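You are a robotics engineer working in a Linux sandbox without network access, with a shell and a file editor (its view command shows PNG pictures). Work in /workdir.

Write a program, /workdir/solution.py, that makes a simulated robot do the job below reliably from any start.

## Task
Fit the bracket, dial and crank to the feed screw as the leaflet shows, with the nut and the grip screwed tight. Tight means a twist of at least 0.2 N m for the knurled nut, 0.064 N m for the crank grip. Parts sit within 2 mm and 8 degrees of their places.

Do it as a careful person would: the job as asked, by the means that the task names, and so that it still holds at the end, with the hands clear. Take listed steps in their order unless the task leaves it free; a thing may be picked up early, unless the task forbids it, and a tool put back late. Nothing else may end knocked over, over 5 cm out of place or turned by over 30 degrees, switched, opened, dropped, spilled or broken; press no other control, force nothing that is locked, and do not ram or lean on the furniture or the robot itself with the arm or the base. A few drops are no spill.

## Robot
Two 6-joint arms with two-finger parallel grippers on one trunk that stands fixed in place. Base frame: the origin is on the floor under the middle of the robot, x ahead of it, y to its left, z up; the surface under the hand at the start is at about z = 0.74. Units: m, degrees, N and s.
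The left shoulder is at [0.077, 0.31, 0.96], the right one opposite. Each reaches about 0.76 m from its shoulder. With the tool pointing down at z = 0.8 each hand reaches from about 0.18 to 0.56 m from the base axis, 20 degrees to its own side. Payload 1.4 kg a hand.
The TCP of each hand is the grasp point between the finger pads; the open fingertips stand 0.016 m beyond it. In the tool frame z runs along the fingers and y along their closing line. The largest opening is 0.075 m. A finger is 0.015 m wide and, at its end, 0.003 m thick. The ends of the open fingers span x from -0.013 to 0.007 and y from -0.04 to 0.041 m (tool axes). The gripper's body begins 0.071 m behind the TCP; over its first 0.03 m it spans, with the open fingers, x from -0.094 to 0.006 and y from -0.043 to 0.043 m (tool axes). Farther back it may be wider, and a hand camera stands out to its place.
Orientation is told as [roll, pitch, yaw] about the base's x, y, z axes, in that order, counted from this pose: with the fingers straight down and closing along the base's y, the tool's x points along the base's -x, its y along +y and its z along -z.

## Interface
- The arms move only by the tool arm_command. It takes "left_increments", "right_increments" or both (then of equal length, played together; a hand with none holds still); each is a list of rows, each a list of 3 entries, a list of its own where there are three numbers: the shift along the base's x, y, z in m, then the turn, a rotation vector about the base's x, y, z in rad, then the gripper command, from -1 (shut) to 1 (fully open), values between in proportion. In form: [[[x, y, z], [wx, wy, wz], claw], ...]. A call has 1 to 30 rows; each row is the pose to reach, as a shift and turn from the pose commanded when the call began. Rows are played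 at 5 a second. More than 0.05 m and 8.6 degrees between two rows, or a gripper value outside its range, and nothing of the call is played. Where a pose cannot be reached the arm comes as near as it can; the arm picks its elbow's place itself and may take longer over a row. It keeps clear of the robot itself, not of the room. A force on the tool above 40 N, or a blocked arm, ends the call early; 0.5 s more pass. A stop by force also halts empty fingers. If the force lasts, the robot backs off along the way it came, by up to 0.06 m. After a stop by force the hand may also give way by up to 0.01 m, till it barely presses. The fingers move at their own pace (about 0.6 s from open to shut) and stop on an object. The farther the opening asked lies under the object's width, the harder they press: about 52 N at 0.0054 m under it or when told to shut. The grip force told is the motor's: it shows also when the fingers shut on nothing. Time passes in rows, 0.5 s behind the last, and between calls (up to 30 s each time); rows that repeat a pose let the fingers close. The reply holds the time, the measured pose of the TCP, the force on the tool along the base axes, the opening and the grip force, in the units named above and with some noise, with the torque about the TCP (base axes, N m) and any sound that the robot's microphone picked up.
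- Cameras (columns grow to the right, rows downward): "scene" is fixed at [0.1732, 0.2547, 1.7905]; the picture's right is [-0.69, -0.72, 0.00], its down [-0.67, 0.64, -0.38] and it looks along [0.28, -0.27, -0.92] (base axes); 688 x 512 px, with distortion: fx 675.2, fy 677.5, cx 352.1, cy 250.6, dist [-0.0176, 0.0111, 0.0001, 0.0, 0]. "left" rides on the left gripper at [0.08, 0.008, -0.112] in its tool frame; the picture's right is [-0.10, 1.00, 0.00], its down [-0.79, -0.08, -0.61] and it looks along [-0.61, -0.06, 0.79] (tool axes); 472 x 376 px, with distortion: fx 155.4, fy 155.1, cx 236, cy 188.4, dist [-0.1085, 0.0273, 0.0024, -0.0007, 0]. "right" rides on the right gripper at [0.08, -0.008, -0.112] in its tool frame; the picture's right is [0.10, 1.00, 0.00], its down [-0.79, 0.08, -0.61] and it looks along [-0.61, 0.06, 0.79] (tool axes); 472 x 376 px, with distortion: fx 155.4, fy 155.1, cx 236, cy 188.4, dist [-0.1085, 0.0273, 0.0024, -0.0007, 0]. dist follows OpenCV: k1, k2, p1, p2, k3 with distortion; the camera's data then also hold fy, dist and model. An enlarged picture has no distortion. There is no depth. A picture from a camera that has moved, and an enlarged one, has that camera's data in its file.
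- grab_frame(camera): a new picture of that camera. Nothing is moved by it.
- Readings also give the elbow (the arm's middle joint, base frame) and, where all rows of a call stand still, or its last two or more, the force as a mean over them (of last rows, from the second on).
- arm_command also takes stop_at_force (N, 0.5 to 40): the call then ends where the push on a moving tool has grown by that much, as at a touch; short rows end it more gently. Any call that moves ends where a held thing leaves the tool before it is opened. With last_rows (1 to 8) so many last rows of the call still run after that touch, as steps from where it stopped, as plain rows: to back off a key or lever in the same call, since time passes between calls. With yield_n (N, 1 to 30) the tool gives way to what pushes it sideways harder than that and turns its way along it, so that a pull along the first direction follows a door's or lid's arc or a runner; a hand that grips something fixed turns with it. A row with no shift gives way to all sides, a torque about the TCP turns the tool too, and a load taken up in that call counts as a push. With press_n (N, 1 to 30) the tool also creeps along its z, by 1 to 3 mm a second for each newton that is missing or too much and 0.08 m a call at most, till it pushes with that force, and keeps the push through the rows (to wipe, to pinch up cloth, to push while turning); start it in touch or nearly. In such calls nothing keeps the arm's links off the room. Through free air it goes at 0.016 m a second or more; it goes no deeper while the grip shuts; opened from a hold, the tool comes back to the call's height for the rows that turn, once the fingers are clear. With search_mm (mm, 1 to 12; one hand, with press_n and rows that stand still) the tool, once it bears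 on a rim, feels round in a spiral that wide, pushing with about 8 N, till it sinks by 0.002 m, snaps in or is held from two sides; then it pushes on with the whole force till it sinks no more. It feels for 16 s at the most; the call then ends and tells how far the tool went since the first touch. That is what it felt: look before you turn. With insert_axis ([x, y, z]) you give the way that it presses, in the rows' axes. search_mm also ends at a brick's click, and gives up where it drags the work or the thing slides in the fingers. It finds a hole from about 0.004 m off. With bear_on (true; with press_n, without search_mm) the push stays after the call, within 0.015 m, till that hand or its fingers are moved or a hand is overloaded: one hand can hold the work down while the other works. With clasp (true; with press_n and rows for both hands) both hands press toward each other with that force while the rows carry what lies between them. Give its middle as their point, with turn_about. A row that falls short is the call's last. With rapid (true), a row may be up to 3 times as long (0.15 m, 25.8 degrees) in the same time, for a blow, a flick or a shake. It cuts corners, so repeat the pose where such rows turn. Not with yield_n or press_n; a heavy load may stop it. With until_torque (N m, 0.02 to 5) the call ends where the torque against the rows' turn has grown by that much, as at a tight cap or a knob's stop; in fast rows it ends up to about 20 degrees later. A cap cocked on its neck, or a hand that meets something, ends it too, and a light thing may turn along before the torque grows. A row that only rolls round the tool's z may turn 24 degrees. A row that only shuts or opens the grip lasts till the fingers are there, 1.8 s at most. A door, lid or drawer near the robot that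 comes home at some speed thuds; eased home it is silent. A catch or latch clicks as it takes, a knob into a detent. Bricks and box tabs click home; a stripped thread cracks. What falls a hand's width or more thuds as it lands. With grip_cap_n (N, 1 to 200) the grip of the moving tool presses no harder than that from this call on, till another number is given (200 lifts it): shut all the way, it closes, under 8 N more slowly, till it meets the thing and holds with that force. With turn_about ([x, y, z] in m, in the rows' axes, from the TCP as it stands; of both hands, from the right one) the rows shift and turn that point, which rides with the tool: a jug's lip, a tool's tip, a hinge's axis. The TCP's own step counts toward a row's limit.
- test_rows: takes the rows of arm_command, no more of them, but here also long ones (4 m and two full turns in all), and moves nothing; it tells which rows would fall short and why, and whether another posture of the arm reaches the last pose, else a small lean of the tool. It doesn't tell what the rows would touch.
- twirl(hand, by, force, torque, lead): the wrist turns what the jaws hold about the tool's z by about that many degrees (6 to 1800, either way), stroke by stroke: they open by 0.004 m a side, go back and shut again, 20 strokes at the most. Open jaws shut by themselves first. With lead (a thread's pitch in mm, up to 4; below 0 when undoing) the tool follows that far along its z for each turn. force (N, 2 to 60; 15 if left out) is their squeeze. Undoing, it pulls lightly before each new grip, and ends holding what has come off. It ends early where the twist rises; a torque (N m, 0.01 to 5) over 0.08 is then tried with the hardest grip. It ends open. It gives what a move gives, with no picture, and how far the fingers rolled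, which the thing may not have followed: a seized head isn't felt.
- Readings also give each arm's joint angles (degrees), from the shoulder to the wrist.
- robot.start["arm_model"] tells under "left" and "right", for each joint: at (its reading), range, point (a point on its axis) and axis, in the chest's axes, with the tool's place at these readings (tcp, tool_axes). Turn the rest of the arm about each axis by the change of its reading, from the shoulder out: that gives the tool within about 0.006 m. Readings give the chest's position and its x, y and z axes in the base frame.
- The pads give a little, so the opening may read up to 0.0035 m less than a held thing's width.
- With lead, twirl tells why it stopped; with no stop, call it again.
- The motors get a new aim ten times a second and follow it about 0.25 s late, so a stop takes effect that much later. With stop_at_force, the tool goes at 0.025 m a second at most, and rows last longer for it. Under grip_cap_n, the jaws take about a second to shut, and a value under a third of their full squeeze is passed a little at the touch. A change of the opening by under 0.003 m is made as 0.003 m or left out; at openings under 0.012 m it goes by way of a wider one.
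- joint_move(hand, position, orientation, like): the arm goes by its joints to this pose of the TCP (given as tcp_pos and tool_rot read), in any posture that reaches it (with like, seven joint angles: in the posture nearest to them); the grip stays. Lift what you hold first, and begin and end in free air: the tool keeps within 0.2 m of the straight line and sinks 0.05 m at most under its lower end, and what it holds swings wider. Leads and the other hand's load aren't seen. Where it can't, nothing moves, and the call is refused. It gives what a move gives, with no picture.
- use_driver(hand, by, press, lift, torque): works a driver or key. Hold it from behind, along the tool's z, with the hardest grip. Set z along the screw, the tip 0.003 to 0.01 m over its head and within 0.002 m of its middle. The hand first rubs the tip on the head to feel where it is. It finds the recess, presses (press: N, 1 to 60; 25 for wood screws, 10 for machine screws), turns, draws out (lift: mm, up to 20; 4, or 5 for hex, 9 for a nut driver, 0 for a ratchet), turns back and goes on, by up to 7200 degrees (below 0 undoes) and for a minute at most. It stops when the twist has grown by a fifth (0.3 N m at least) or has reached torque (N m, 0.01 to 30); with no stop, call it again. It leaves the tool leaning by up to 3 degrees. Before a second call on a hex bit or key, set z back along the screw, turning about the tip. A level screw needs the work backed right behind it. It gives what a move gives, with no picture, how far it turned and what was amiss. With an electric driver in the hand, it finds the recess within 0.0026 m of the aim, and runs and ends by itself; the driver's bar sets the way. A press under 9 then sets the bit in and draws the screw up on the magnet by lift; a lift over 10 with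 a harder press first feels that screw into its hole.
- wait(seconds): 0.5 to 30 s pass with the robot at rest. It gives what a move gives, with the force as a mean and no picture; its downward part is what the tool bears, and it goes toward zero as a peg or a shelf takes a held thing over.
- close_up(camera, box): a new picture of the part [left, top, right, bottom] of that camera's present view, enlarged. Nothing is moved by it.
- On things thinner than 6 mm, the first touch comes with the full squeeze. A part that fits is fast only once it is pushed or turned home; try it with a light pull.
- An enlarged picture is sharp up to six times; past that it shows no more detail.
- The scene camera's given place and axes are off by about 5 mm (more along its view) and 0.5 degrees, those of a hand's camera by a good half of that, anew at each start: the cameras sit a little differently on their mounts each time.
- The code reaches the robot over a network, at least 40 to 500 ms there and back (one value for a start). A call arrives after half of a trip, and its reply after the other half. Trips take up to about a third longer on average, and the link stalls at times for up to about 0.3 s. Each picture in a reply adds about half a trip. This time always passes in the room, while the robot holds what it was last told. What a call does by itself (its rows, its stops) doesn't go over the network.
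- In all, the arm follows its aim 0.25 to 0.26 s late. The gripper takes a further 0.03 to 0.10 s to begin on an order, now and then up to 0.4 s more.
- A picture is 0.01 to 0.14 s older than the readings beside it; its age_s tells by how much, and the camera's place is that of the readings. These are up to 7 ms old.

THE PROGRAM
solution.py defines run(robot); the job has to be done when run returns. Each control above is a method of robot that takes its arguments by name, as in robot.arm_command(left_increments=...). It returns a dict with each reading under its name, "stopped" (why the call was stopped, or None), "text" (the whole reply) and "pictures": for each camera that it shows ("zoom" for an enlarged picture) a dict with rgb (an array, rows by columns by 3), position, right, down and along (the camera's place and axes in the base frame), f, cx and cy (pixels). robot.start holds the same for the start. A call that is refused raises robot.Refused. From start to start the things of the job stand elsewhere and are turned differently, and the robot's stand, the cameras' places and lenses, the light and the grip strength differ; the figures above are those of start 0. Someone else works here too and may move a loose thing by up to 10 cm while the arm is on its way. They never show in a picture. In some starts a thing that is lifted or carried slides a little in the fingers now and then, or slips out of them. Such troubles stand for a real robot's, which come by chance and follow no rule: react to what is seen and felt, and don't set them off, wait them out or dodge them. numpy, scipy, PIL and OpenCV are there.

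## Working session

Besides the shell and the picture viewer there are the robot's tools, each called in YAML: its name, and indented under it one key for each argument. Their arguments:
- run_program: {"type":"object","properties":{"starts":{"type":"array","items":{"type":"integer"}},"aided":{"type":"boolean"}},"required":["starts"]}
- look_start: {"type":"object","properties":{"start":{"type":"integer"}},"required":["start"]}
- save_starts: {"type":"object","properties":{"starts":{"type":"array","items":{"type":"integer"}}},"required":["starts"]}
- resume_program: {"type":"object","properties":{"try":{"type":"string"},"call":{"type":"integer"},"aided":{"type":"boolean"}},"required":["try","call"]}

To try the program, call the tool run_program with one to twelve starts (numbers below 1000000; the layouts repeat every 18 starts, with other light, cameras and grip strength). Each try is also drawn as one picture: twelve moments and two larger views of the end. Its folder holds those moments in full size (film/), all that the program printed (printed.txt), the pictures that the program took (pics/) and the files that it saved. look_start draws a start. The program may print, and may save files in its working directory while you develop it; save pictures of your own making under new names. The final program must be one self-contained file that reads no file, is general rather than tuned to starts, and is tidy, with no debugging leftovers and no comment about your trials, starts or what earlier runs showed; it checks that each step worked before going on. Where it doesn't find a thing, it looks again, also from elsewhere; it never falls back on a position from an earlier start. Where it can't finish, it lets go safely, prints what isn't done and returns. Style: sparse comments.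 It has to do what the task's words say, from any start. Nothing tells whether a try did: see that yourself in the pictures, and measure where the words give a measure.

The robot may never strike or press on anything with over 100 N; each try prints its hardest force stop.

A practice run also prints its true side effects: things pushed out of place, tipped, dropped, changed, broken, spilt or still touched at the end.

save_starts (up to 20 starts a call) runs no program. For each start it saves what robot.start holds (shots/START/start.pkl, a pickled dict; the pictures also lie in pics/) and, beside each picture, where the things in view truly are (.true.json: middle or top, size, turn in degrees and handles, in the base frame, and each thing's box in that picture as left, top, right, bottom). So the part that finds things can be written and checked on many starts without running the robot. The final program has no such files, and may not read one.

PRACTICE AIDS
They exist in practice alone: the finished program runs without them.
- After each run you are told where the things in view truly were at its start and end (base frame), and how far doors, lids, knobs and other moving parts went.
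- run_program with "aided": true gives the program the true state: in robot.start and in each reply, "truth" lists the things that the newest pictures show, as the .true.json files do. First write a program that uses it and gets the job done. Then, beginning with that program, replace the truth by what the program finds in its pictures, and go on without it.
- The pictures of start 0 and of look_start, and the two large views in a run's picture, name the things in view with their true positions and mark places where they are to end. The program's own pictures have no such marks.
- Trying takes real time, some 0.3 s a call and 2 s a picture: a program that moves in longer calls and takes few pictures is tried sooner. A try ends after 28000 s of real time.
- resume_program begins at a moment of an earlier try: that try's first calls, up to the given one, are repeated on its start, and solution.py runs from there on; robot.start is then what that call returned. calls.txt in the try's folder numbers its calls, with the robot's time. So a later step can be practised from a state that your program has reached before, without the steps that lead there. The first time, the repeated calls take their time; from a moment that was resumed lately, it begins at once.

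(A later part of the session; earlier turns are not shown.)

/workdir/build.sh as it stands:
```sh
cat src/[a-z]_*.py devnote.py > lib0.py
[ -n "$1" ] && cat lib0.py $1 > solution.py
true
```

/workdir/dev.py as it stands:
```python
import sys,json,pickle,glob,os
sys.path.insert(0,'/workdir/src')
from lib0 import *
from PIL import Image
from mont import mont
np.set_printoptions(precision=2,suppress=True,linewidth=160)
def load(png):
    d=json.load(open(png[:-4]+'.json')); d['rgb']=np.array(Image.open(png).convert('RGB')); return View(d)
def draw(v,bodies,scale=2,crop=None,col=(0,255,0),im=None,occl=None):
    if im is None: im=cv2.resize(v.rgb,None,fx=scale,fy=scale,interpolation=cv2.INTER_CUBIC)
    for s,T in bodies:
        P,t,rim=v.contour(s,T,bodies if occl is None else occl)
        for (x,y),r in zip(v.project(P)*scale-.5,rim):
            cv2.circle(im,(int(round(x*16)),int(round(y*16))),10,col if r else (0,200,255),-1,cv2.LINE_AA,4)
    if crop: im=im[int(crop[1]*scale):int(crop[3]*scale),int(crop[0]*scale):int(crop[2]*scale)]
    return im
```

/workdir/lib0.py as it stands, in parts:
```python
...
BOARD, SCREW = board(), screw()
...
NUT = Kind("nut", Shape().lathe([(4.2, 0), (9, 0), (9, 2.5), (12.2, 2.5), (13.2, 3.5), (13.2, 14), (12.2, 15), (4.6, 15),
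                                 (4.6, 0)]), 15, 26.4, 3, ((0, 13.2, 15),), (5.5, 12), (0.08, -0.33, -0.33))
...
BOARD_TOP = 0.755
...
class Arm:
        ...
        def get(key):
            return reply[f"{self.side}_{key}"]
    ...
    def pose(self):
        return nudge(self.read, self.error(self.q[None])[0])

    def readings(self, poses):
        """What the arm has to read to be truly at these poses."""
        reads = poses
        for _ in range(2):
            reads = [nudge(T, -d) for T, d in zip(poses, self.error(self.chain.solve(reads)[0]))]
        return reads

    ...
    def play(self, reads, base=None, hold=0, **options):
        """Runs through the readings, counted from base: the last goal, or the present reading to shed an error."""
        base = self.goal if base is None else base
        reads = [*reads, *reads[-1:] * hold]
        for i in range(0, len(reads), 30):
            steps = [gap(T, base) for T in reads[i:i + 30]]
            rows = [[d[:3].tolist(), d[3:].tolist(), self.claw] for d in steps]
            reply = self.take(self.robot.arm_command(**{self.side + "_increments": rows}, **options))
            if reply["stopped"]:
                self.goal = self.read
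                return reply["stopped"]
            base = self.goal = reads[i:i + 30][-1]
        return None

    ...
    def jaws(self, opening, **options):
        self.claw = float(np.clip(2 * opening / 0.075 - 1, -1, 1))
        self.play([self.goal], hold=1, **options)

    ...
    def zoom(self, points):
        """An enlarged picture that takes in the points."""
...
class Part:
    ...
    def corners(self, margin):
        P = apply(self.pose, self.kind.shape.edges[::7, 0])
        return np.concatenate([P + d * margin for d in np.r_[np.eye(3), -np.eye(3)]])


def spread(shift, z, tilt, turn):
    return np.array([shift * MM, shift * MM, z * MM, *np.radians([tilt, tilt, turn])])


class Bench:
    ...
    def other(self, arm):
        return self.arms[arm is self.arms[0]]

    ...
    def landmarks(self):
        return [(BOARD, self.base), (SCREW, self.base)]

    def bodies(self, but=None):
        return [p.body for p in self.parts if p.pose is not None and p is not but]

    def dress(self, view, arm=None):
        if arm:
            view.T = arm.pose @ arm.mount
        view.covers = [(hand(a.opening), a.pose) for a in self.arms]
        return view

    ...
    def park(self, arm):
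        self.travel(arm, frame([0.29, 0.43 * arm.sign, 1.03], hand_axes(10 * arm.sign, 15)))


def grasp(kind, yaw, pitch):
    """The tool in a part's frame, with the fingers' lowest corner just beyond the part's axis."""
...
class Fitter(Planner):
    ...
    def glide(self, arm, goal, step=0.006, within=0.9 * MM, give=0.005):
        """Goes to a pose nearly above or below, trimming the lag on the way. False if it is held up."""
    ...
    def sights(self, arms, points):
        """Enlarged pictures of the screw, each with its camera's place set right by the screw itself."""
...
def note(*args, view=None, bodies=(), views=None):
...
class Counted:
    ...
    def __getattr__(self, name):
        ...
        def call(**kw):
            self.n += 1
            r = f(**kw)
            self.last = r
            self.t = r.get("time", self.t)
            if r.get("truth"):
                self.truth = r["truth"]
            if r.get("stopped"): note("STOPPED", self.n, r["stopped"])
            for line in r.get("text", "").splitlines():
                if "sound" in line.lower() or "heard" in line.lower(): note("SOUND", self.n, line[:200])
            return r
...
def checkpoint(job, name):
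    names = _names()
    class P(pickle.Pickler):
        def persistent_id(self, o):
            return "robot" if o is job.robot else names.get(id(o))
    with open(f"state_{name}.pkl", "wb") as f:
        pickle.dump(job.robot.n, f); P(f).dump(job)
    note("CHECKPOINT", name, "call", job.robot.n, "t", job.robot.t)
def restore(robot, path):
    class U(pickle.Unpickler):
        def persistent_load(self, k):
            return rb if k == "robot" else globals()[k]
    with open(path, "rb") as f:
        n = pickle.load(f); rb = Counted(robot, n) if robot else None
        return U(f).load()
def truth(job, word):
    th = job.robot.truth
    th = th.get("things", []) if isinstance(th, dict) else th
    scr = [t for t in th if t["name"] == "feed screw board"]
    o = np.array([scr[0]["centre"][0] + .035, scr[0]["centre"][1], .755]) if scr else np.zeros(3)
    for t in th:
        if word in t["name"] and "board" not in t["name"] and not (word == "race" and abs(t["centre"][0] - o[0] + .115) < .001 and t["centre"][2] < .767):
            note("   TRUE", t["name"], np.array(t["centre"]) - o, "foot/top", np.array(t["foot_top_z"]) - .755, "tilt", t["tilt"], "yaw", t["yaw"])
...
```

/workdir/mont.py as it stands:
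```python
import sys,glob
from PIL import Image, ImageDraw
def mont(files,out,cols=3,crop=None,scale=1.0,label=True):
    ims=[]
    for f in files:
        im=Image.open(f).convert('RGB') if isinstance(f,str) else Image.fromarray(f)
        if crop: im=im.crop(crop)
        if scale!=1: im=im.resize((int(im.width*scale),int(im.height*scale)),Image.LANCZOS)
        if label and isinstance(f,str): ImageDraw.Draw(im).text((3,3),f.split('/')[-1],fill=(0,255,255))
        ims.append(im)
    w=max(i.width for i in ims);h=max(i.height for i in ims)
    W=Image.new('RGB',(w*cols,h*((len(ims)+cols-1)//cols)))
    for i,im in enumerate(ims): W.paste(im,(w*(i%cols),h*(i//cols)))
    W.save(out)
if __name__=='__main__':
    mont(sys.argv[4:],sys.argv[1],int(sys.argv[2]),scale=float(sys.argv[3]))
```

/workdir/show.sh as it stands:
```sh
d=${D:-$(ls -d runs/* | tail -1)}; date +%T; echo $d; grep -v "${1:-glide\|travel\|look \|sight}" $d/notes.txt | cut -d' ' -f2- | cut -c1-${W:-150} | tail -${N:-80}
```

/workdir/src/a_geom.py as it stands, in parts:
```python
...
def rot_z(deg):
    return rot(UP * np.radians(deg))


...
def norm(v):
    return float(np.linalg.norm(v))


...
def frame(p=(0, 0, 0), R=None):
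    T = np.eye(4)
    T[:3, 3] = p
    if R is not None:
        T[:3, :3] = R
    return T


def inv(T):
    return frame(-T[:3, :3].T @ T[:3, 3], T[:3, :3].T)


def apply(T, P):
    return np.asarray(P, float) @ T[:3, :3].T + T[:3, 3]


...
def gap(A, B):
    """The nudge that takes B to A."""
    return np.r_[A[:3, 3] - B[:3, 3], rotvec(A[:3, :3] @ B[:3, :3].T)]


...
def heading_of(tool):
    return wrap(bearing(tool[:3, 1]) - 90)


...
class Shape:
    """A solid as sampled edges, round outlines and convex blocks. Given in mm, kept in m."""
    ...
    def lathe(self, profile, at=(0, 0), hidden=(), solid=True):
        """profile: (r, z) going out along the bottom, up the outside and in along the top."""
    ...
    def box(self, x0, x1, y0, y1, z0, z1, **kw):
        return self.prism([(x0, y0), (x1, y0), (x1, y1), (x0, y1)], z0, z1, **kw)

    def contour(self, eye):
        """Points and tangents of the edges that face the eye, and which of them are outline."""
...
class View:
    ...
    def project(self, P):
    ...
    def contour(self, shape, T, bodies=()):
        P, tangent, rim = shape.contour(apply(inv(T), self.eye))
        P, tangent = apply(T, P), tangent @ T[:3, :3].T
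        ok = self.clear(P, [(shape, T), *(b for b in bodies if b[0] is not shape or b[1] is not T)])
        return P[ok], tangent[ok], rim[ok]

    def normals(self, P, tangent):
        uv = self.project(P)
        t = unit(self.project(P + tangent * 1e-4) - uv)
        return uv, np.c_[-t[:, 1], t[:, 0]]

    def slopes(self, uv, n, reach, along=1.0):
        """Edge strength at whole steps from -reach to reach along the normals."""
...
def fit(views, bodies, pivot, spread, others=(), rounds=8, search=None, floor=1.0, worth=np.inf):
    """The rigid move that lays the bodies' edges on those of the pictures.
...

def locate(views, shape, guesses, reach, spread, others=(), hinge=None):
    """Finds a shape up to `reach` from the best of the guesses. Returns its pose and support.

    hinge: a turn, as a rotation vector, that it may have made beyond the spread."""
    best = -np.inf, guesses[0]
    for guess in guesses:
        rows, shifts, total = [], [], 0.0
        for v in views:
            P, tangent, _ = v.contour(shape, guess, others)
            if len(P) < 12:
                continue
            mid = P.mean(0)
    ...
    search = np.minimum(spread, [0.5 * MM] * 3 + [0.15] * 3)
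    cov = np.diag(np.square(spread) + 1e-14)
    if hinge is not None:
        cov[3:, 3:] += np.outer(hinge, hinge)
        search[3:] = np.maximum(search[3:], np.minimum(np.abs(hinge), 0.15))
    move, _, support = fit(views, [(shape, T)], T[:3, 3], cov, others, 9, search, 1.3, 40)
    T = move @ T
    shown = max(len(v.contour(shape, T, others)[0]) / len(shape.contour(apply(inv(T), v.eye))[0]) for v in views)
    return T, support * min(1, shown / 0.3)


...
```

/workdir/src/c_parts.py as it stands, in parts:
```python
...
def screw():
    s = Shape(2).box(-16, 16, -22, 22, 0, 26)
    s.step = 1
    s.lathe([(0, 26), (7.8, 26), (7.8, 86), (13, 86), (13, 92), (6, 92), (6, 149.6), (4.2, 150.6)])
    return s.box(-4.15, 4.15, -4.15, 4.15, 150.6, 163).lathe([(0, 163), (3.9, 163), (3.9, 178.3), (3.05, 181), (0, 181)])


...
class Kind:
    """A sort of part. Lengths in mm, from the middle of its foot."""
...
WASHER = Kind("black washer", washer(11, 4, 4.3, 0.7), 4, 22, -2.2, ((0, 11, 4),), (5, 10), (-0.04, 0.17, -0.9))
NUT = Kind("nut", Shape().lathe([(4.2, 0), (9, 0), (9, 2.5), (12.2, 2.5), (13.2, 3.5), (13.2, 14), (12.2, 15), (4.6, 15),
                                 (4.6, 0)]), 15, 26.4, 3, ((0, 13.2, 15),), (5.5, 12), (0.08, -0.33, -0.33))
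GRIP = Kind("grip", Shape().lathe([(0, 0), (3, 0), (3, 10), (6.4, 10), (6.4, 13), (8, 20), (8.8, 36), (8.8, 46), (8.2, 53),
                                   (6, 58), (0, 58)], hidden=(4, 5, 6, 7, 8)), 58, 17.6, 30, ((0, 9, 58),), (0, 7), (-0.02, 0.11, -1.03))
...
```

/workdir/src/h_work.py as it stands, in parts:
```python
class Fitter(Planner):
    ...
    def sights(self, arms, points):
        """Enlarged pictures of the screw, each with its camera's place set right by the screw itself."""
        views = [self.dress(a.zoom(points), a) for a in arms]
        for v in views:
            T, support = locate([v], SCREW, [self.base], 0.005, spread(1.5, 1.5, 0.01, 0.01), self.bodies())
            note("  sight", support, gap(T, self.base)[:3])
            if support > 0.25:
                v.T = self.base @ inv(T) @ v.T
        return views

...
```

resume_program:
  try: "016_start18"
  call: 420
  aided: true

```text
start 18: the program ran to its end; ended at 650 s after 91 calls; force stops 0; side effects: crank nut is still touched; picture: runs/017_start18/film.png
truly, at the start (base frame, m): thrust race middle [0.365, 0.025, 0.766], turned -90.0 degrees; thrust race middle [0.365, 0.085, 0.766], turned -90.0 degrees; screw bracket middle [0.44, 0.041, 0.765], turned 139.0 degrees; dial hub middle [0.365, 0.239, 0.768], turned -8.0 degrees; graduated dial middle [0.541, 0.21, 0.764], turned -85.0 degrees; fibre washer middle [0.365, -0.195, 0.764], turned -90.0 degrees; crank arm middle [0.48, -0.249, 0.768], turned -90.0 degrees; black washer middle [0.365, -0.26, 0.764], turned -90.0 degrees; knurled nut middle [0.556, -0.176, 0.763], turned -171.0 degrees; crank grip middle [0.48, -0.355, 0.788], turned -90.0 degrees; feed screw middle [0.48,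 -0.085, 0.845], turned -90.0 degrees; feed screw board middle [0.445, -0.085, 0.758], turned -90.0 degrees
truly, at the end (base frame, m): thrust race middle [0.48, -0.085, 0.876], turned -110.0 degrees; screw bracket middle [0.48, -0.085, 0.866], turned 89.0 degrees; dial hub middle [0.481, -0.086, 0.894], turned -37.0 degrees; graduated dial middle [0.481, -0.086, 0.894], turned -115.0 degrees; fibre washer middle [0.48, -0.086, 0.905], turned -80.0 degrees; crank arm middle [0.481, -0.099, 0.913], turned -90.0 degrees; black washer middle [0.48, -0.086, 0.922], turned -68.0 degrees; knurled nut middle [0.48, -0.085, 0.938], turned -74.0 degrees; crank grip middle [0.48, -0.355, 0.788], turned -90.0 degrees; feed screw middle [0.48, -0.085, 0.845], turned -90.0 degrees; feed screw board middle [0.445, -0.085, 0.758], turned -90.0 degrees; leaflet middle [0.728, -0.051, 0.873], turned -90.0 degrees
```

```bash
cd /workdir && sh show.sh
```

```text
22:08:16
runs/017_start18
measure black washer (0.803) [-114.8 -174.5 7.0] 0.001 0.907 #3
spot black washer 0.812 0.803 0.765
measure black washer (0.429 0.812) [-114.2 -177.1 7.1] 0.017 0.907 #5
moved [0.7 -2.6 0.1 -0.0 -0.0 0.0]
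in hand 0.820 [-1.1 -0.6 0.1 0.2 0.1 0.0] #6
width 20.9 22.7 [-0.2 -0.1 0.7 -0.2 -0.1 0.0]
in hand 0.782 [0.5 -0.0 0.7 -0.1 -0.1 -0.0] #7
grasp miss [-0.3 -0.0 0.1 0.1 0.1 -0.1]
watch (105 0.240 0.080 45 0) 1.470
gauge 0.839 [-1.3 1.1 0.8 0.1 0.2 -0.0] at [-4.4 4.9 204.8 0.5 0.8 21.0] #10 #11
gauge 0.844 [-0.5 0.1 -0.0 0.1 0.1 0.0] at [-0.6 0.2 186.7 0.2 0.2 21.0] #12 #13
   TRUE black washer [1.0 0.0 188.0] foot/top [186.0 190.0] tilt 0 yaw -69.0
CHECKPOINT hover7 call 455 t 578.3
gauge 0.798 [-0.3 -0.1 -0.1 -0.0 -0.0 0.0] at [0.2 -0.7 168.7 -0.1 -0.1 21.0] #14 #15
   TRUE black washer [1.0 -1.0 170.0] foot/top [168.0 172.0] tilt 1 yaw -69.0
seated 0.653 [0.1 -0.0 1.0 0.1 0.1 -0.0] #16
   TRUE black washer [0.0 -1.0 167.0] foot/top [164.0 170.0] tilt 4 yaw -68.0
CHECKPOINT done7 call 465 t 589.2
measure nut (0.295 0.693) [76.1 -89.9 0.0] 0.018 0.907 #18
moved [-0.1 1.0 0.0 0.0 -0.0 0.0]
in hand 0.641 [0.2 -0.7 -0.1 0.0 -0.2 0.0] #19
width 25.1 24.9 [0.9 0.6 0.5 0.0 -0.1 0.0]
in hand 0.570 [0.0 0.7 -0.1 -0.1 0.1 -0.0] #20
grasp miss [0.4 0.4 0.1 -0.2 0.2 -0.1]
sweep -50 105 45.0
watch (-105 0.300 0.030 45 -35) 0.678
gauge 0.668 [1.6 -1.3 0.4 -0.4 -0.1 -0.0] at [6.8 -0.8 205.1 -1.3 0.1 95.7] #23 #24
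gauge 0.566 [-1.0 0.8 -0.6 -1.4 -0.4 -0.0] at [0.5 1.7 185.3 -1.7 0.3 96.3] #25 #26
   TRUE knurled nut [1.0 2.0 192.0] foot/top [184.0 199.0] tilt 1 yaw -74.0
CHECKPOINT nuthover call 496 t 637.7
gauge 0.562 [1.1 0.3 0.1 0.0 -0.0 -0.0] at [0.2 0.2 181.5 0.1 0.3 95.9] #27 #28
   TRUE knurled nut [0.0 0.0 188.0] foot/top [180.0 196.0] tilt 2 yaw -74.0
True [2.8 0.4 0.5]
gauge 0.660 [-0.7 0.1 0.2 -0.0 -0.0 0.0] at [-1.1 -0.2 177.9 0.5 0.5 95.8] #29 #30
   TRUE knurled nut [0.0 0.0 184.0] foot/top [177.0 192.0] tilt 0 yaw -74.0
True [5.8 1.5 0.9]
gauge 0.674 [1.4 -0.7 0.2 -0.0 -0.0 -0.0] at [-0.1 -0.1 176.3 0.6 -0.2 96.0] #31 #32
   TRUE knurled nut [0.0 0.0 183.0] foot/top [176.0 191.0] tilt 0 yaw -74.0
True [5.9 -0.3 3.9]
CHECKPOINT nutdown call 511 t 649.7
```

```bash
cd /workdir && d=runs/017_start18/dbg && python mont.py /tmp/m.png 3 0.65 $d/012.jpg $d/016.jpg $d/019.jpg $d/025.jpg $d/026.jpg $d/031.jpg; grep glide runs/017_start18/notes.txt | tail -9
```

```text
5s   glide 0.201 [1.6 1.6 -0.1 0.5 -0.5 0.4] [7.7 1.4 0.8]
5s   glide 0.204 [-1.1 0.2 -2.8 0.1 0.3 0.3] [-7.3 -0.8 -1.3]
5s   glide 0.200 [1.0 0.1 0.6 0.2 -0.2 0.2] [3.0 1.0 0.6]
5s   glide 0.200 [0.9 0.1 0.6 0.2 -0.2 0.2] [2.8 0.4 0.5]
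5s   glide 0.196 [0.2 0.4 0.4 0.0 -0.6 0.2] [5.8 1.5 0.9]
6s   glide 0.195 [1.0 -0.0 -1.2 -0.2 -0.8 0.2] [5.3 -0.5 2.6]
6s   glide 0.195 [1.5 -0.7 -0.9 -0.3 -0.6 -0.1] [4.5 0.6 2.3]
6s   glide 0.194 [1.5 -0.5 -0.7 -0.6 -0.4 0.1] [-5.2 -1.3 -1.3]
6s   glide 0.194 [1.4 -0.4 -0.9 -0.5 -0.3 0.1] [5.9 -0.3 3.9]
```

View /tmp/m.png

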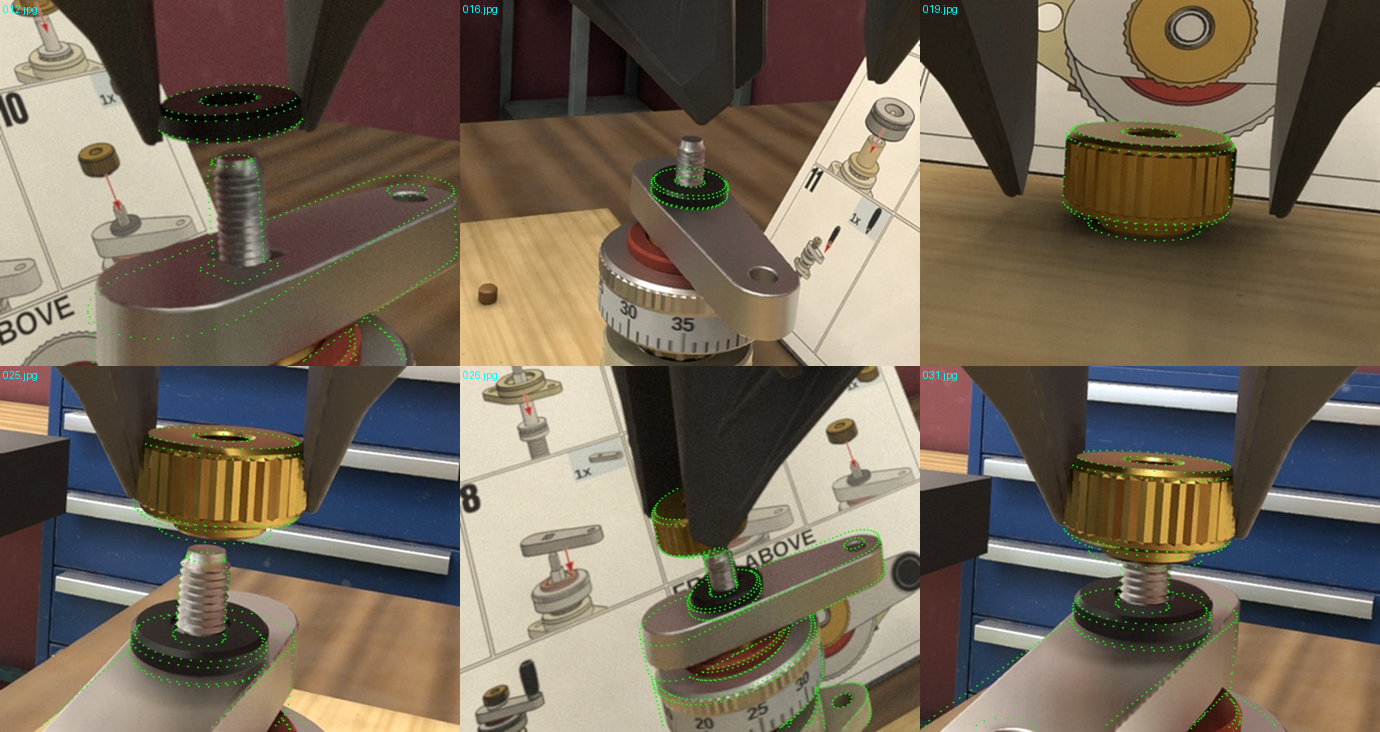

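```bash
cd /workdir && grep sight runs/017_start18/notes.txt | cut -d' ' -f5- | tr '\n' ' '; cat > e13.py <<'EOF'
def run(robot):
    b=restore(robot,'/workdir/runs/017_start18/state_nutdown.pkl')
    p=b.parts[8];arm=b.plan_now.arm;helper=b.other(arm)
    G=grasp(NUT,0,45)
    def at(z,h): return b.base@frame([0,0,z],rot_z(h-heading_of(inv(arm.held))))@inv(arm.held)
    def report(tag):
        v=b.sights([helper],p.corners(.012))[0]
        T,s=locate([v],NUT.shape,[b.base@frame([0,0,z])],.004,spread(1,3,1,0),b.landmarks()+b.bodies(p))
        note(tag,s,gap(T,b.base),'F',arm.force/1e3,'M',arm.moment,'hand',gap(arm.pose@arm.held,b.base),view=v,bodies=[(NUT.shape,T)]);truth(b,'nut')
        return T[2,3]-BOARD_TOP
    z=.176
    for k in range(4):
        hs=np.linspace(100,-45,19)
        arm.goal=arm.goal
        reads=arm.readings([at(z-.0005-.0005*i/18,h) for i,h in enumerate(hs)])
        arm.play(reads,arm.read,hold=1)
        report('turned')
        arm.jaws(.04)
        z=report('opened')
        arm.play(arm.readings([at(z,h) for h in hs[::-1]]),arm.read,hold=1)
        b.glide(arm,at(z,100))
        arm.jaws(0)
    checkpoint(b,'turned4')
EOF
sh build.sh e13.py && python -c "import solution"; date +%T
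```

```text
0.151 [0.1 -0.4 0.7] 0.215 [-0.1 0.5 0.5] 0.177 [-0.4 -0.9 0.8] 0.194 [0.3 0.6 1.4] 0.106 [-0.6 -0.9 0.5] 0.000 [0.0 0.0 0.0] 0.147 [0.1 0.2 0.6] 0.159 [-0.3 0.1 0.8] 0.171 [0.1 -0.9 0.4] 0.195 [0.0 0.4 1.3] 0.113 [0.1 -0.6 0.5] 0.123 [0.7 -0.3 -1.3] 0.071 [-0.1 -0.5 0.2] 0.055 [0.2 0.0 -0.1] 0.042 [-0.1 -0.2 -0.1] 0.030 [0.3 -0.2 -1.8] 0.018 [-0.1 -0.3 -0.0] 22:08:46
```

resume_program:
  try: "017_start18"
  call: 511
  aided: true

```text
start 18: the program crashed; ended at 654 s after 5 calls; force stops 0; side effects: none; picture: runs/018_start18/film.png
truly, at the start (base frame, m): thrust race middle [0.365, 0.025, 0.766], turned -90.0 degrees; thrust race middle [0.365, 0.085, 0.766], turned -90.0 degrees; screw bracket middle [0.44, 0.041, 0.765], turned 139.0 degrees; dial hub middle [0.365, 0.239, 0.768], turned -8.0 degrees; graduated dial middle [0.541, 0.21, 0.764], turned -85.0 degrees; fibre washer middle [0.365, -0.195, 0.764], turned -90.0 degrees; crank arm middle [0.48, -0.249, 0.768], turned -90.0 degrees; black washer middle [0.365, -0.26, 0.764], turned -90.0 degrees; knurled nut middle [0.556, -0.176, 0.763], turned -171.0 degrees; crank grip middle [0.48, -0.355, 0.788], turned -90.0 degrees; feed screw middle [0.48, -0.085, 0.845], turned -90.0 degrees; feed screw board middle [0.445, -0.085, 0.758], turned -90.0 degrees
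truly, at the end (base frame, m): screw bracket middle [0.48, -0.085, 0.866], turned 89.0 degrees; dial hub middle [0.481, -0.085, 0.894], turned -37.0 degrees; graduated dial middle [0.481, -0.086, 0.894], turned -115.0 degrees; fibre washer middle [0.48, -0.086, 0.905], turned -80.0 degrees; crank arm middle [0.48, -0.099, 0.913], turned -91.0 degrees; black washer middle [0.48, -0.086, 0.922], turned -69.0 degrees; knurled nut middle [0.48, -0.085, 0.938], turned -111.0 degrees; crank grip middle [0.48, -0.355, 0.788], turned -90.0 degrees; feed screw middle [0.48, -0.085, 0.845], turned -91.0 degrees; feed screw board middle [0.445, -0.085, 0.758], turned -90.0 degrees; leaflet middle [0.728, -0.051, 0.873], turned -90.0 degrees
Traceback (most recent call last):
  File "solution.py", line 1439, in run
    arm.play(arm.readings([at(z,h) for h in hs[::-1]]),arm.read,hold=1)
    ~~~~~~~~^^^^^^^^^^^^^^^^^^^^^^^^^^^^^^^^^^^^^^^^^^^^^^^^^^^^^^^^^^^
  File "solution.py", line 702, in play
    reply = self.take(self.robot.arm_command(**{self.side + "_increments": rows}, **options))
                      ~~~~~~~~~~~~~~~~~~~~~~^^^^^^^^^^^^^^^^^^^^^^^^^^^^^^^^^^^^^^^^^^^^^^^^
  File "solution.py", line 1384, in call
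    r = f(**kw)
Refused: row 1 steps farther than a row can; nothing moved
```

```bash
cd /workdir && W=190 sh show.sh
```

```text
22:11:52
runs/018_start18
turned 0.325 [0.4 2.1 176.9 -0.0 -0.0 -0.0] F [3.4 -0.5 4.7] M [20.0 100.0 90.0] hand [-0.3 2.1 175.8 -0.5 0.1 59.0] #1
   TRUE knurled nut [1.0 2.0 183.0] foot/top [175.0 191.0] tilt 1 yaw -111.0
opened 0.338 [0.1 0.2 176.1 0.1 -0.0 -0.0] F [3.7 0.6 0.7] M [30.0 70.0 50.0] hand [1.6 1.3 175.3 -0.8 -0.0 58.3] #2
   TRUE knurled nut [0.0 0.0 183.0] foot/top [175.0 190.0] tilt 0 yaw -111.0
```

```bash
cd /workdir && cat runs/018_start18/notes.txt | cut -c1-400; tail -6 runs/018_start18/calls.txt; cat runs/018_start18/printed.txt | head -5
```

```text
1s   sight 0.029 [0.1 0.3 -0.0]
1s turned 0.325 [0.4 2.1 176.9 -0.0 -0.0 -0.0] F [3.4 -0.5 4.7] M [20.0 100.0 90.0] hand [-0.3 2.1 175.8 -0.5 0.1 59.0] #1
1s    TRUE knurled nut [1.0 2.0 183.0] foot/top [175.0 191.0] tilt 1 yaw -111.0
1s   sight 0.021 [-0.0 -0.2 -0.0]
1s opened 0.338 [0.1 0.2 176.1 0.1 -0.0 -0.0] F [3.7 0.6 0.7] M [30.0 70.0 50.0] hand [1.6 1.3 175.3 -0.8 -0.0 58.3] #2
1s    TRUE knurled nut [0.0 0.0 183.0] foot/top [175.0 190.0] tilt 0 yaw -111.0
510 649.8 s close_up
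511 650.1 s close_up
512 652.1 s arm_command
513 652.2 s close_up
514 653.7 s arm_command
515 653.9 s close_up
Traceback (most recent call last):
```

```bash
cd /workdir && python - <<'EOF'
s=open('e13.py').read()
s=s.replace("        report('turned')","        note(b.robot.last['text'][:1500],[(k,v) for k,v in b.robot.last.items() if k not in('text','pictures','truth') and not k.startswith('left')]);return\n        report('turned')")
open('e14.py','w').write(s)
EOF
sh build.sh e14.py
```

```text
(no output)
```

resume_program:
  try: "017_start18"
  call: 511
  aided: true

```text
start 18: the program ran to its end; ended at 652 s after 1 calls; force stops 0; side effects: crank nut is still touched; picture: runs/019_start18/film.png
truly, at the start (base frame, m): thrust race middle [0.365, 0.025, 0.766], turned -90.0 degrees; thrust race middle [0.365, 0.085, 0.766], turned -90.0 degrees; screw bracket middle [0.44, 0.041, 0.765], turned 139.0 degrees; dial hub middle [0.365, 0.239, 0.768], turned -8.0 degrees; graduated dial middle [0.541, 0.21, 0.764], turned -85.0 degrees; fibre washer middle [0.365, -0.195, 0.764], turned -90.0 degrees; crank arm middle [0.48, -0.249, 0.768], turned -90.0 degrees; black washer middle [0.365, -0.26, 0.764], turned -90.0 degrees; knurled nut middle [0.556, -0.176, 0.763], turned -171.0 degrees; crank grip middle [0.48, -0.355, 0.788], turned -90.0 degrees; feed screw middle [0.48, -0.085, 0.845], turned -90.0 degrees; feed screw board middle [0.445, -0.085, 0.758], turned -90.0 degrees
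truly, at the end (base frame, m): thrust race middle [0.48, -0.084, 0.877], turned -111.0 degrees; screw bracket middle [0.48, -0.084, 0.866], turned 89.0 degrees; dial hub middle [0.481, -0.084, 0.894], turned -37.0 degrees; graduated dial middle [0.481, -0.085, 0.894], turned -115.0 degrees; fibre washer middle [0.481, -0.084, 0.905], turned -80.0 degrees; crank arm middle [0.481, -0.097, 0.913], turned -90.0 degrees; black washer middle [0.481, -0.084, 0.922], turned -69.0 degrees; knurled nut middle [0.481, -0.084, 0.938], turned -111.0 degrees; crank grip middle [0.48, -0.355, 0.788], turned -90.0 degrees; feed screw middle [0.481, -0.085, 0.846], turned -90.0 degrees; feed screw board middle [0.445, -0.085, 0.758], turned -90.0 degrees; leaflet middle [0.728, -0.051, 0.873], turned -90.0 degrees
```

```bash
cd /workdir && cat $(ls -d runs/* | tail -1)/notes.txt
```

```text
1s time: 652.1
left_tcp_pos: [0.3294, -0.1114, 1.0413]
left_tool_rot: [2.6, -41.8, -33.7]
left_force: [1.9, -2.8, 1.0]
left_moment: [0.04, -0.03, 0.0]
left_grip_width: 0.0749
left_grasp_force: 0.2
left_joint angles: [61.9, 25.5, 0.0, 65.6, 51.7, 110.7, 22.1]
left_elbow: [0.1229, 0.1819, 1.1978]
right_tcp_pos: [0.4791, -0.082, 0.9541]
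right_tool_rot: [-6.5, -47.8, 73.9]
right_force: [2.6, -0.9, 4.2]
right_moment: [0.03, 0.12, 0.05]
right_grip_width: 0.0251
right_grasp_force: 25.1
right_joint angles: [19.7, 19.1, 0.0, 96.9, 25.9, 57.9, -40.0]
right_elbow: [0.1601, -0.2639, 1.21]
right hand out of reach, approached as far as the arm can: row 6 (row 6: the arm would meet the other arm; short by 0.001 m and 6.0 degrees)
right joints allow a turn about the tool's z of: [160.0, 0.0]
chest position: [-0.0002, -0.0001, 0.96]
chest axes: [[1.0, 0.0, 0.0001], [0.0, 1.0, 0.0], [-0.0001, 0.0, 1.0]] ((stopped None) (time 652.1) (right_tcp_pos (0.479 -0.082 0.954)) (right_tool_rot (-6.500 -47.8 73.9)) (right_force (2.600 -0.900 4.200)) (right_moment (0.030 0.120 0.050)) (right_grip_width 0.025) (right_grasp_force 25.1) (right_joint angles (19.7 19.1 0.000 96.9 25.9 57.9 -40.0)) (right_elbow (0.160 -0.264 1.210)) (right hand out of reach, approached as far as the arm can row 6 (row 6: the arm would meet the other arm; short by 0.001 m and 6.0 degrees)) (right joints allow a turn about the tool's z of (160.0 0.000)) (chest position (-0.000 -0.000 0.960)) (chest axes ((1.000 0.000 0.000) (0.000 1.000 0.000) (-0.000 0.000 1.000))))
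```

```bash
cd /workdir && python - <<'EOF'
s=open('src/d_arm.py').read()
s=s.replace('''            if reply["stopped"]:
                self.goal = self.read
                return reply["stopped"]
''','''            stopped = reply["stopped"] or next((str(v) for k, v in reply.items() if "out of reach" in k), None)
            if stopped:
                self.goal = self.read
                return stopped
''')
open('src/d_arm.py','w').write(s)
s=open('devnote.py').read()
s=s.replace('''            for line in r.get("text"''','''            for k, v in r.items():
                if "out of reach" in k: note("SHORT", self.n, k[:5], v)
            for line in r.get("text"''')
open('devnote.py','w').write(s)
s=open('src/a_geom.py').read()
s=s.replace("others=(), hinge=None):","others=(), hinge=None, least=0.3):").replace("shown / 0.3)","shown / least)")
s=s.replace("beyond the spread.\"\"\"","beyond the spread;\n    least: the share of its contour that has to be in sight for full support.\"\"\"")
open('src/a_geom.py','w').write(s)
EOF
sh build.sh; cat > t14.py <<'EOF'
from dev import *
import lib0
def S(run,name): return lib0.restore(None,f'runs/{run}/state_{name}.pkl')
def views(run,name,n=2):
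    b=S(run,name);call=pickle.load(open(f'runs/{run}/state_{name}.pkl','rb'))
    t=open(f'runs/{run}/state_{name}.pkl','rb');ts=os.path.getmtime(t.name)
    out=[]
    for f in sorted(glob.glob(f'runs/{run}/pics/*zoom.png')):
        v=load(f)
        for a in b.arms:
            if norm(gap(v.read,a.read@a.camera))<2e-4: out.append((a,b.dress(v,a),f))
    return b,out
if __name__=='__main__':
  ims=[]
  for run,name in (('017_start18','hover7'),('017_start18','nuthover'),('015_start18','hover0')):
    b,vs=views(run,name);a,v,f=[x for x in vs if x[0] is b.plan_now.arm][-1]
    T,s=locate([v],SCREW,[b.base],.005,spread(1.5,1.5,.01,.01),b.bodies(),least=.03);print(f,s,gap(T,b.base)*1e3)
    im=draw(v,[(SCREW,T)],4,occl=[(SCREW,T)]+b.bodies());x,y=(v.project(apply(T,[0,0,.176]))*4).astype(int)
    im=np.pad(im,((400,400),(400,400),(0,0)));ims.append(im[y+400-350:y+400+350,x+400-200:x+400+200][::-1,::-1])
  Image.fromarray(np.hstack(ims)).save('/tmp/m.png')
EOF
python t14.py
```

```text
runs/017_start18/pics/503_zoom.png 0.4666666666666667 [-0.44 -0.9   0.78  0.   -0.    0.  ]
runs/017_start18/pics/545_zoom.png 0.92 [ 0.04  0.39  1.26  0.    0.   -0.  ]
runs/015_start18/pics/095_zoom.png 0.743801652892562 [ 1.38  0.45  0.85  0.    0.   -0.  ]
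```

View /tmp/m.png

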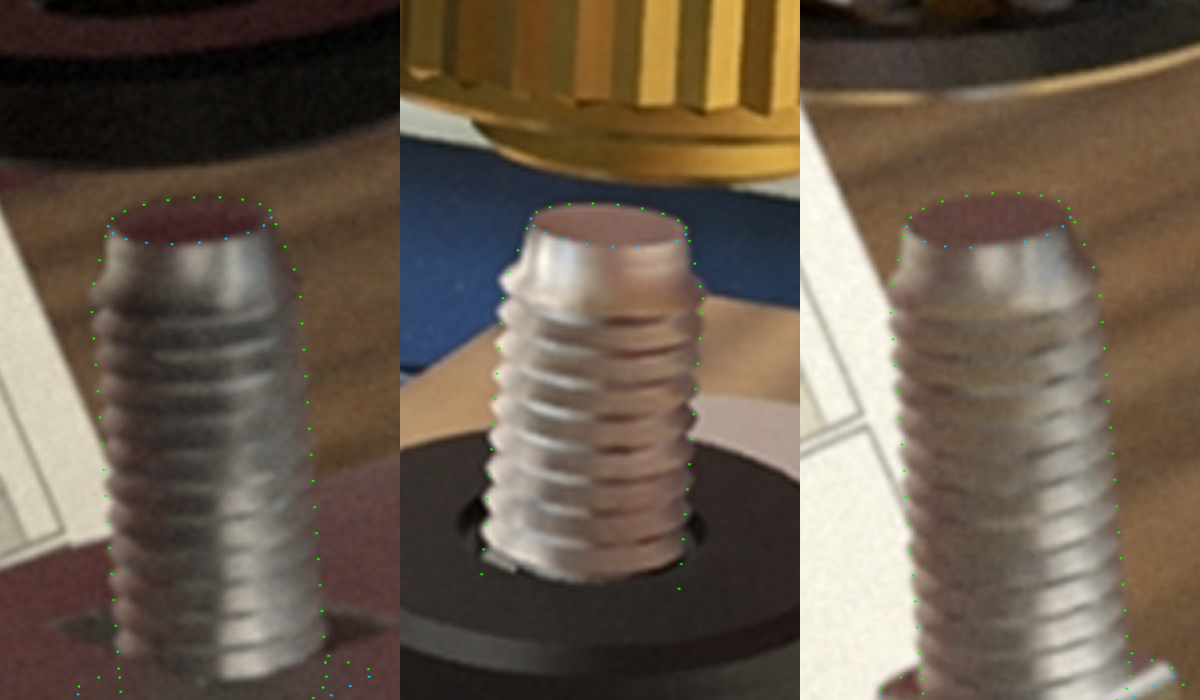

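```bash
cd /workdir && cat > pfit.py <<'EOF'
from t14 import *
def pfit(make,p,data,sp,steps=(.6,.3,.15),others=()):
    p=np.array(p,float);poses=[T for v,T in data]
    def score(p,upd=False):
        s=make(p);tot=0
        for i,(v,_) in enumerate(data):
            m,_,_=fit([v],[(s,poses[i])],poses[i][:3,3],sp,others,5,spread(.3,.3,.3,.3),1.2);T=m@poses[i]
            if upd: poses[i]=T
            P,t,_=v.contour(s,T,others);uv,n=v.normals(P,t);g=v.slopes(uv,n,0)[:,0];tot+=(g/(g+10)).mean()
        return tot/len(data)
    for st in steps:
        for _ in range(2):
            best=score(p,True)
            for i in range(len(p)):
                for d in(st,-st):
                    q=p.copy();q[i]+=d;s=score(q)
                    if s>best: best,p=s,q;break
        print(st,round(best,3),p)
    return p,poses
def sheet(shape,data,poses,h=420):
    ims=[]
    for (v,_),T in zip(data,poses):
        uv=v.project(v.contour(shape,T)[0]);lo=np.maximum(uv.min(0)-15,0);hi=uv.max(0)+15
        im=draw(v,[(shape,T)],3,[*lo,*hi])[::-1,::-1];ims.append(cv2.resize(im,(int(im.shape[1]*h/im.shape[0]),h),interpolation=cv2.INTER_AREA))
    Image.fromarray(np.hstack(ims)).save('/tmp/m.png')
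if __name__=='__main__':
  data=[]
  for name in('nuthover','nutdown'):
    b,vs=views('017_start18',name);a,v,f=[x for x in vs if x[0] is b.plan_now.arm][-1];data.append((v,a.pose@a.held))
  b=S('017_start18','done7')
  for f in sorted(glob.glob('runs/013_start18/pics/*zoom.png')):
    v=load(f);v.T=v.read
  def make(p):
    r,zb,c,rb,ct,bore=p
    return Shape().lathe([(4.2,0),(rb-.4,0),(rb,.4),(rb,zb),(r-c,zb),(r,zb+c),(r,15-ct),(r-ct,15),(bore,15),(bore,0)],hidden=(2,))
  data=[(v,locate([v],make([13,2.5,.8,7.7,1,4.6]),[T],.004,spread(2,2,1,0))[0]) for v,T in data]
  p,poses=pfit(make,[13,2.5,.8,7.7,1,4.6],data,spread(2,2,1,0));sheet(make(p),data,poses)
EOF
python pfit.py
```

```text
0.6 0.698 [13.6  2.5  0.8  7.7  1.6  4.6]
0.3 0.711 [13.9  2.5  0.8  8.3  1.6  4.9]
0.15 0.712 [13.9   2.5   0.8   8.15  1.6   4.9 ]
```

View /tmp/m.png

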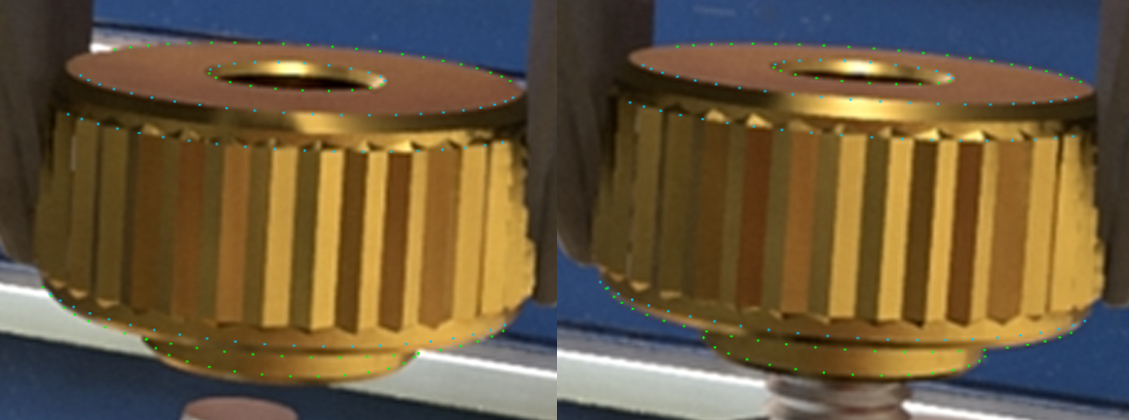

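```bash
cd /workdir && python - <<'EOF'
s=open('src/c_parts.py').read()
a=s.index('NUT = Kind(');b=s.index('GRIP = Kind(')
s=s[:a]+'''NUT = Kind("nut", Shape(1.2).lathe([(4.2, 0), (6.9, 0), (7.2, 0.3), (7.2, 3), (12, 3), (13.1, 4.1), (13.1, 13.9), (12, 15),
                                    (4.7, 15), (4.7, 0)], hidden=(2,)), 15, 26, 4, ((0, 13.2, 15),), (5.5, 12), (0.08, -0.33, -0.33))
'''+s[b:]
s=s.replace("[(0, 163), (3.9, 163), (3.9, 178.3), (3.05, 181), (0, 181)]","[(0, 163), (3.8, 163), (3.8, 178.3), (3.05, 181), (0, 181)]")
s=s.replace("    return s.box(-4.15, 4.15, -4.15, 4.15, 150.6, 163).lathe(","    s.box(-4.15, 4.15, -4.15, 4.15, 150.6, 163).step = 0.6\n    return s.lathe(")
open('src/c_parts.py','w').write(s)
s=open('src/h_work.py').read()
s=s.replace("0.01, 0.01), self.bodies())","0.01, 0.01), self.bodies(), least=0.03)").replace("if support > 0.25:","if support > 0.35:")
open('src/h_work.py','w').write(s)
EOF
sh build.sh; cat > t15.py <<'EOF'
from pfit import *
data=[]
for name in('nuthover','nutdown'):
    b,vs=views('017_start18',name);a,v,f=[x for x in vs if x[0] is b.plan_now.arm][-1];T,s=locate([v],NUT.shape,[a.pose@a.held],.004,spread(2,2,.3,0),hinge=a.pose[:3,1]*.05);print(s,gap(T,b.base)*1e3);data.append((v,T))
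sheet(NUT.shape,data,[T for v,T in data],300)
EOF
python t15.py
python - <<'EOF'
s=open('/workdir/e13.py').read()
s=s.replace("    z=.176\n","    z=.176\n    b.park(helper)\n").replace("b.sights([helper]","b.sights([arm]").replace("range(4)","range(7)").replace("spread(1,3,1,0)","spread(1,3,.3,0)")
s=s.replace("        report('turned')","        note('M',arm.moment,'F',arm.force/1e3,gap(arm.pose@arm.held,b.base))")
open('/workdir/e13.py','w').write(s)
EOF
sh build.sh e13.py
```

```text
0.6923076923076923 [   1.42    1.46  185.75    3.98  -16.31 1681.25]
0.8041237113402062 [   0.05   -0.21  176.26    6.57   -2.3  1675.03]
```

View /tmp/m.png

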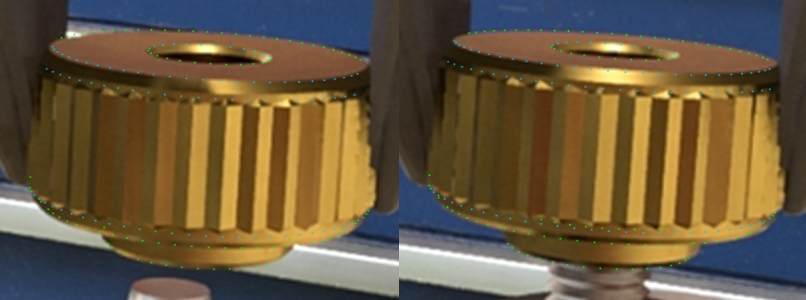

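resume_program:
  try: "017_start18"
  call: 511
  aided: true

```text
start 18: the program ran to its end; ended at 770 s after 55 calls; force stops 0; side effects: crank nut is still touched; picture: runs/020_start18/film.png
truly, at the start (base frame, m): thrust race middle [0.365, 0.025, 0.766], turned -90.0 degrees; thrust race middle [0.365, 0.085, 0.766], turned -90.0 degrees; screw bracket middle [0.44, 0.041, 0.765], turned 139.0 degrees; dial hub middle [0.365, 0.239, 0.768], turned -8.0 degrees; graduated dial middle [0.541, 0.21, 0.764], turned -85.0 degrees; fibre washer middle [0.365, -0.195, 0.764], turned -90.0 degrees; crank arm middle [0.48, -0.249, 0.768], turned -90.0 degrees; black washer middle [0.365, -0.26, 0.764], turned -90.0 degrees; knurled nut middle [0.556, -0.176, 0.763], turned -171.0 degrees; crank grip middle [0.48, -0.355, 0.788], turned -90.0 degrees; feed screw middle [0.48, -0.085, 0.845], turned -90.0 degrees; feed screw board middle [0.445, -0.085, 0.758], turned -90.0 degrees
truly, at the end (base frame, m): thrust race middle [0.48, -0.084, 0.876], turned -110.0 degrees; screw bracket middle [0.48, -0.085, 0.866], turned 89.0 degrees; graduated dial middle [0.481, -0.085, 0.894], turned -115.0 degrees; fibre washer middle [0.481, -0.085, 0.905], turned -80.0 degrees; crank arm middle [0.48, -0.098, 0.913], turned -89.0 degrees; black washer middle [0.48, -0.085, 0.922], turned -67.0 degrees; knurled nut middle [0.48, -0.085, 0.935], turned 3.0 degrees; crank grip middle [0.48, -0.355, 0.788], turned -90.0 degrees; feed screw middle [0.48, -0.085, 0.845], turned -90.0 degrees; feed screw board middle [0.445, -0.085, 0.758], turned -90.0 degrees; leaflet middle [0.728, -0.051, 0.873], turned -90.0 degrees
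```

```bash
cd /workdir && W=190 sh show.sh "glide\|travel"
```

```text
22:20:44
runs/020_start18
M [140.0 -90.0 40.0] F [0.4 -1.3 -0.3] [2.5 2.8 174.9 -0.9 1.4 -52.7]
  sight 0.310 [-0.7 -3.3 5.7]
opened 0.703 [0.3 0.3 174.5 -0.0 -0.0 0.0] F [1.4 1.2 1.6] M [30.0 20.0 -10.0] hand [1.5 2.3 174.8 -0.8 1.4 -53.0] #1
   TRUE knurled nut [0.0 0.0 183.0] foot/top [175.0 190.0] tilt 0 yaw 138.0
M [40.0 -80.0 90.0] F [-5.3 -5.3 -3.9] [0.3 1.8 171.8 0.6 1.6 -53.2]
  sight 0.384 [3.2 2.0 4.4]
opened 0.404 [-1.4 -1.6 170.9 0.0 -0.0 0.0] F [1.0 -0.1 -1.0] M [10.0 -10.0 0.0] hand [-0.4 1.8 171.8 0.8 1.7 -53.5] #2
   TRUE knurled nut [0.0 0.0 182.0] foot/top [175.0 190.0] tilt 0 yaw -6.000
M [-20.0 -50.0 90.0] F [-6.2 -5.0 1.0] [0.8 0.5 169.6 0.4 0.5 -52.7]
  sight 0.405 [-1.6 -3.5 4.4]
opened 0.686 [2.4 3.2 169.1 -0.0 0.0 0.0] F [0.3 1.5 1.8] M [-40.0 40.0 -40.0] hand [-0.2 0.4 169.5 0.5 0.6 -52.9] #3
   TRUE knurled nut [0.0 0.0 182.0] foot/top [174.0 189.0] tilt 0 yaw -148.0
M [-10.0 -120.0 50.0] F [-6.0 -6.1 -3.3] [0.5 2.2 167.2 0.1 0.5 -53.1]
  sight 0.333 [-1.0 -3.1 5.8]
opened 0.691 [0.5 0.8 173.3 -0.0 0.0 -0.0] F [-1.0 -0.3 0.5] M [-20.0 10.0 40.0] hand [0.1 1.4 167.4 0.3 0.5 -53.5] #4
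   TRUE knurled nut [0.0 0.0 181.0] foot/top [174.0 189.0] tilt 0 yaw 70.0
M [50.0 -70.0 40.0] F [-4.9 -5.9 -0.4] [0.9 1.9 171.1 0.3 0.7 -53.2]
  sight 0.406 [0.5 -1.1 4.4]
opened 0.726 [0.9 1.0 168.6 0.0 -0.0 0.0] F [-0.1 0.2 -0.2] M [-10.0 0.0 0.0] hand [0.7 1.6 171.8 0.5 0.7 -53.5] #5
   TRUE knurled nut [0.0 0.0 181.0] foot/top [173.0 188.0] tilt 0 yaw -74.0
M [130.0 0.0 50.0] F [-4.1 -7.3 -4.6] [-1.8 3.7 166.2 0.4 0.6 -53.1]
  sight 0.458 [0.5 -0.9 4.7]
opened 0.650 [1.0 1.1 167.7 -0.0 0.0 -0.0] F [0.5 -0.1 0.2] M [10.0 20.0 60.0] hand [-1.9 3.0 166.2 0.6 0.6 -53.5] #6
   TRUE knurled nut [0.0 0.0 180.0] foot/top [173.0 188.0] tilt 0 yaw 145.0
M [40.0 -40.0 50.0] F [-5.3 -4.1 0.2] [1.7 0.8 166.8 0.1 1.0 -53.1]
  sight 0.465 [-0.5 -2.0 4.6]
opened 0.701 [1.2 1.7 167.1 -0.0 0.0 -0.0] F [1.5 2.1 2.0] M [-20.0 0.0 -10.0] hand [0.4 0.3 166.7 0.2 1.0 -53.6] #7
   TRUE knurled nut [0.0 0.0 180.0] foot/top [172.0 187.0] tilt 0 yaw 3.000
CHECKPOINT turned4 call 566 t 769.5
```

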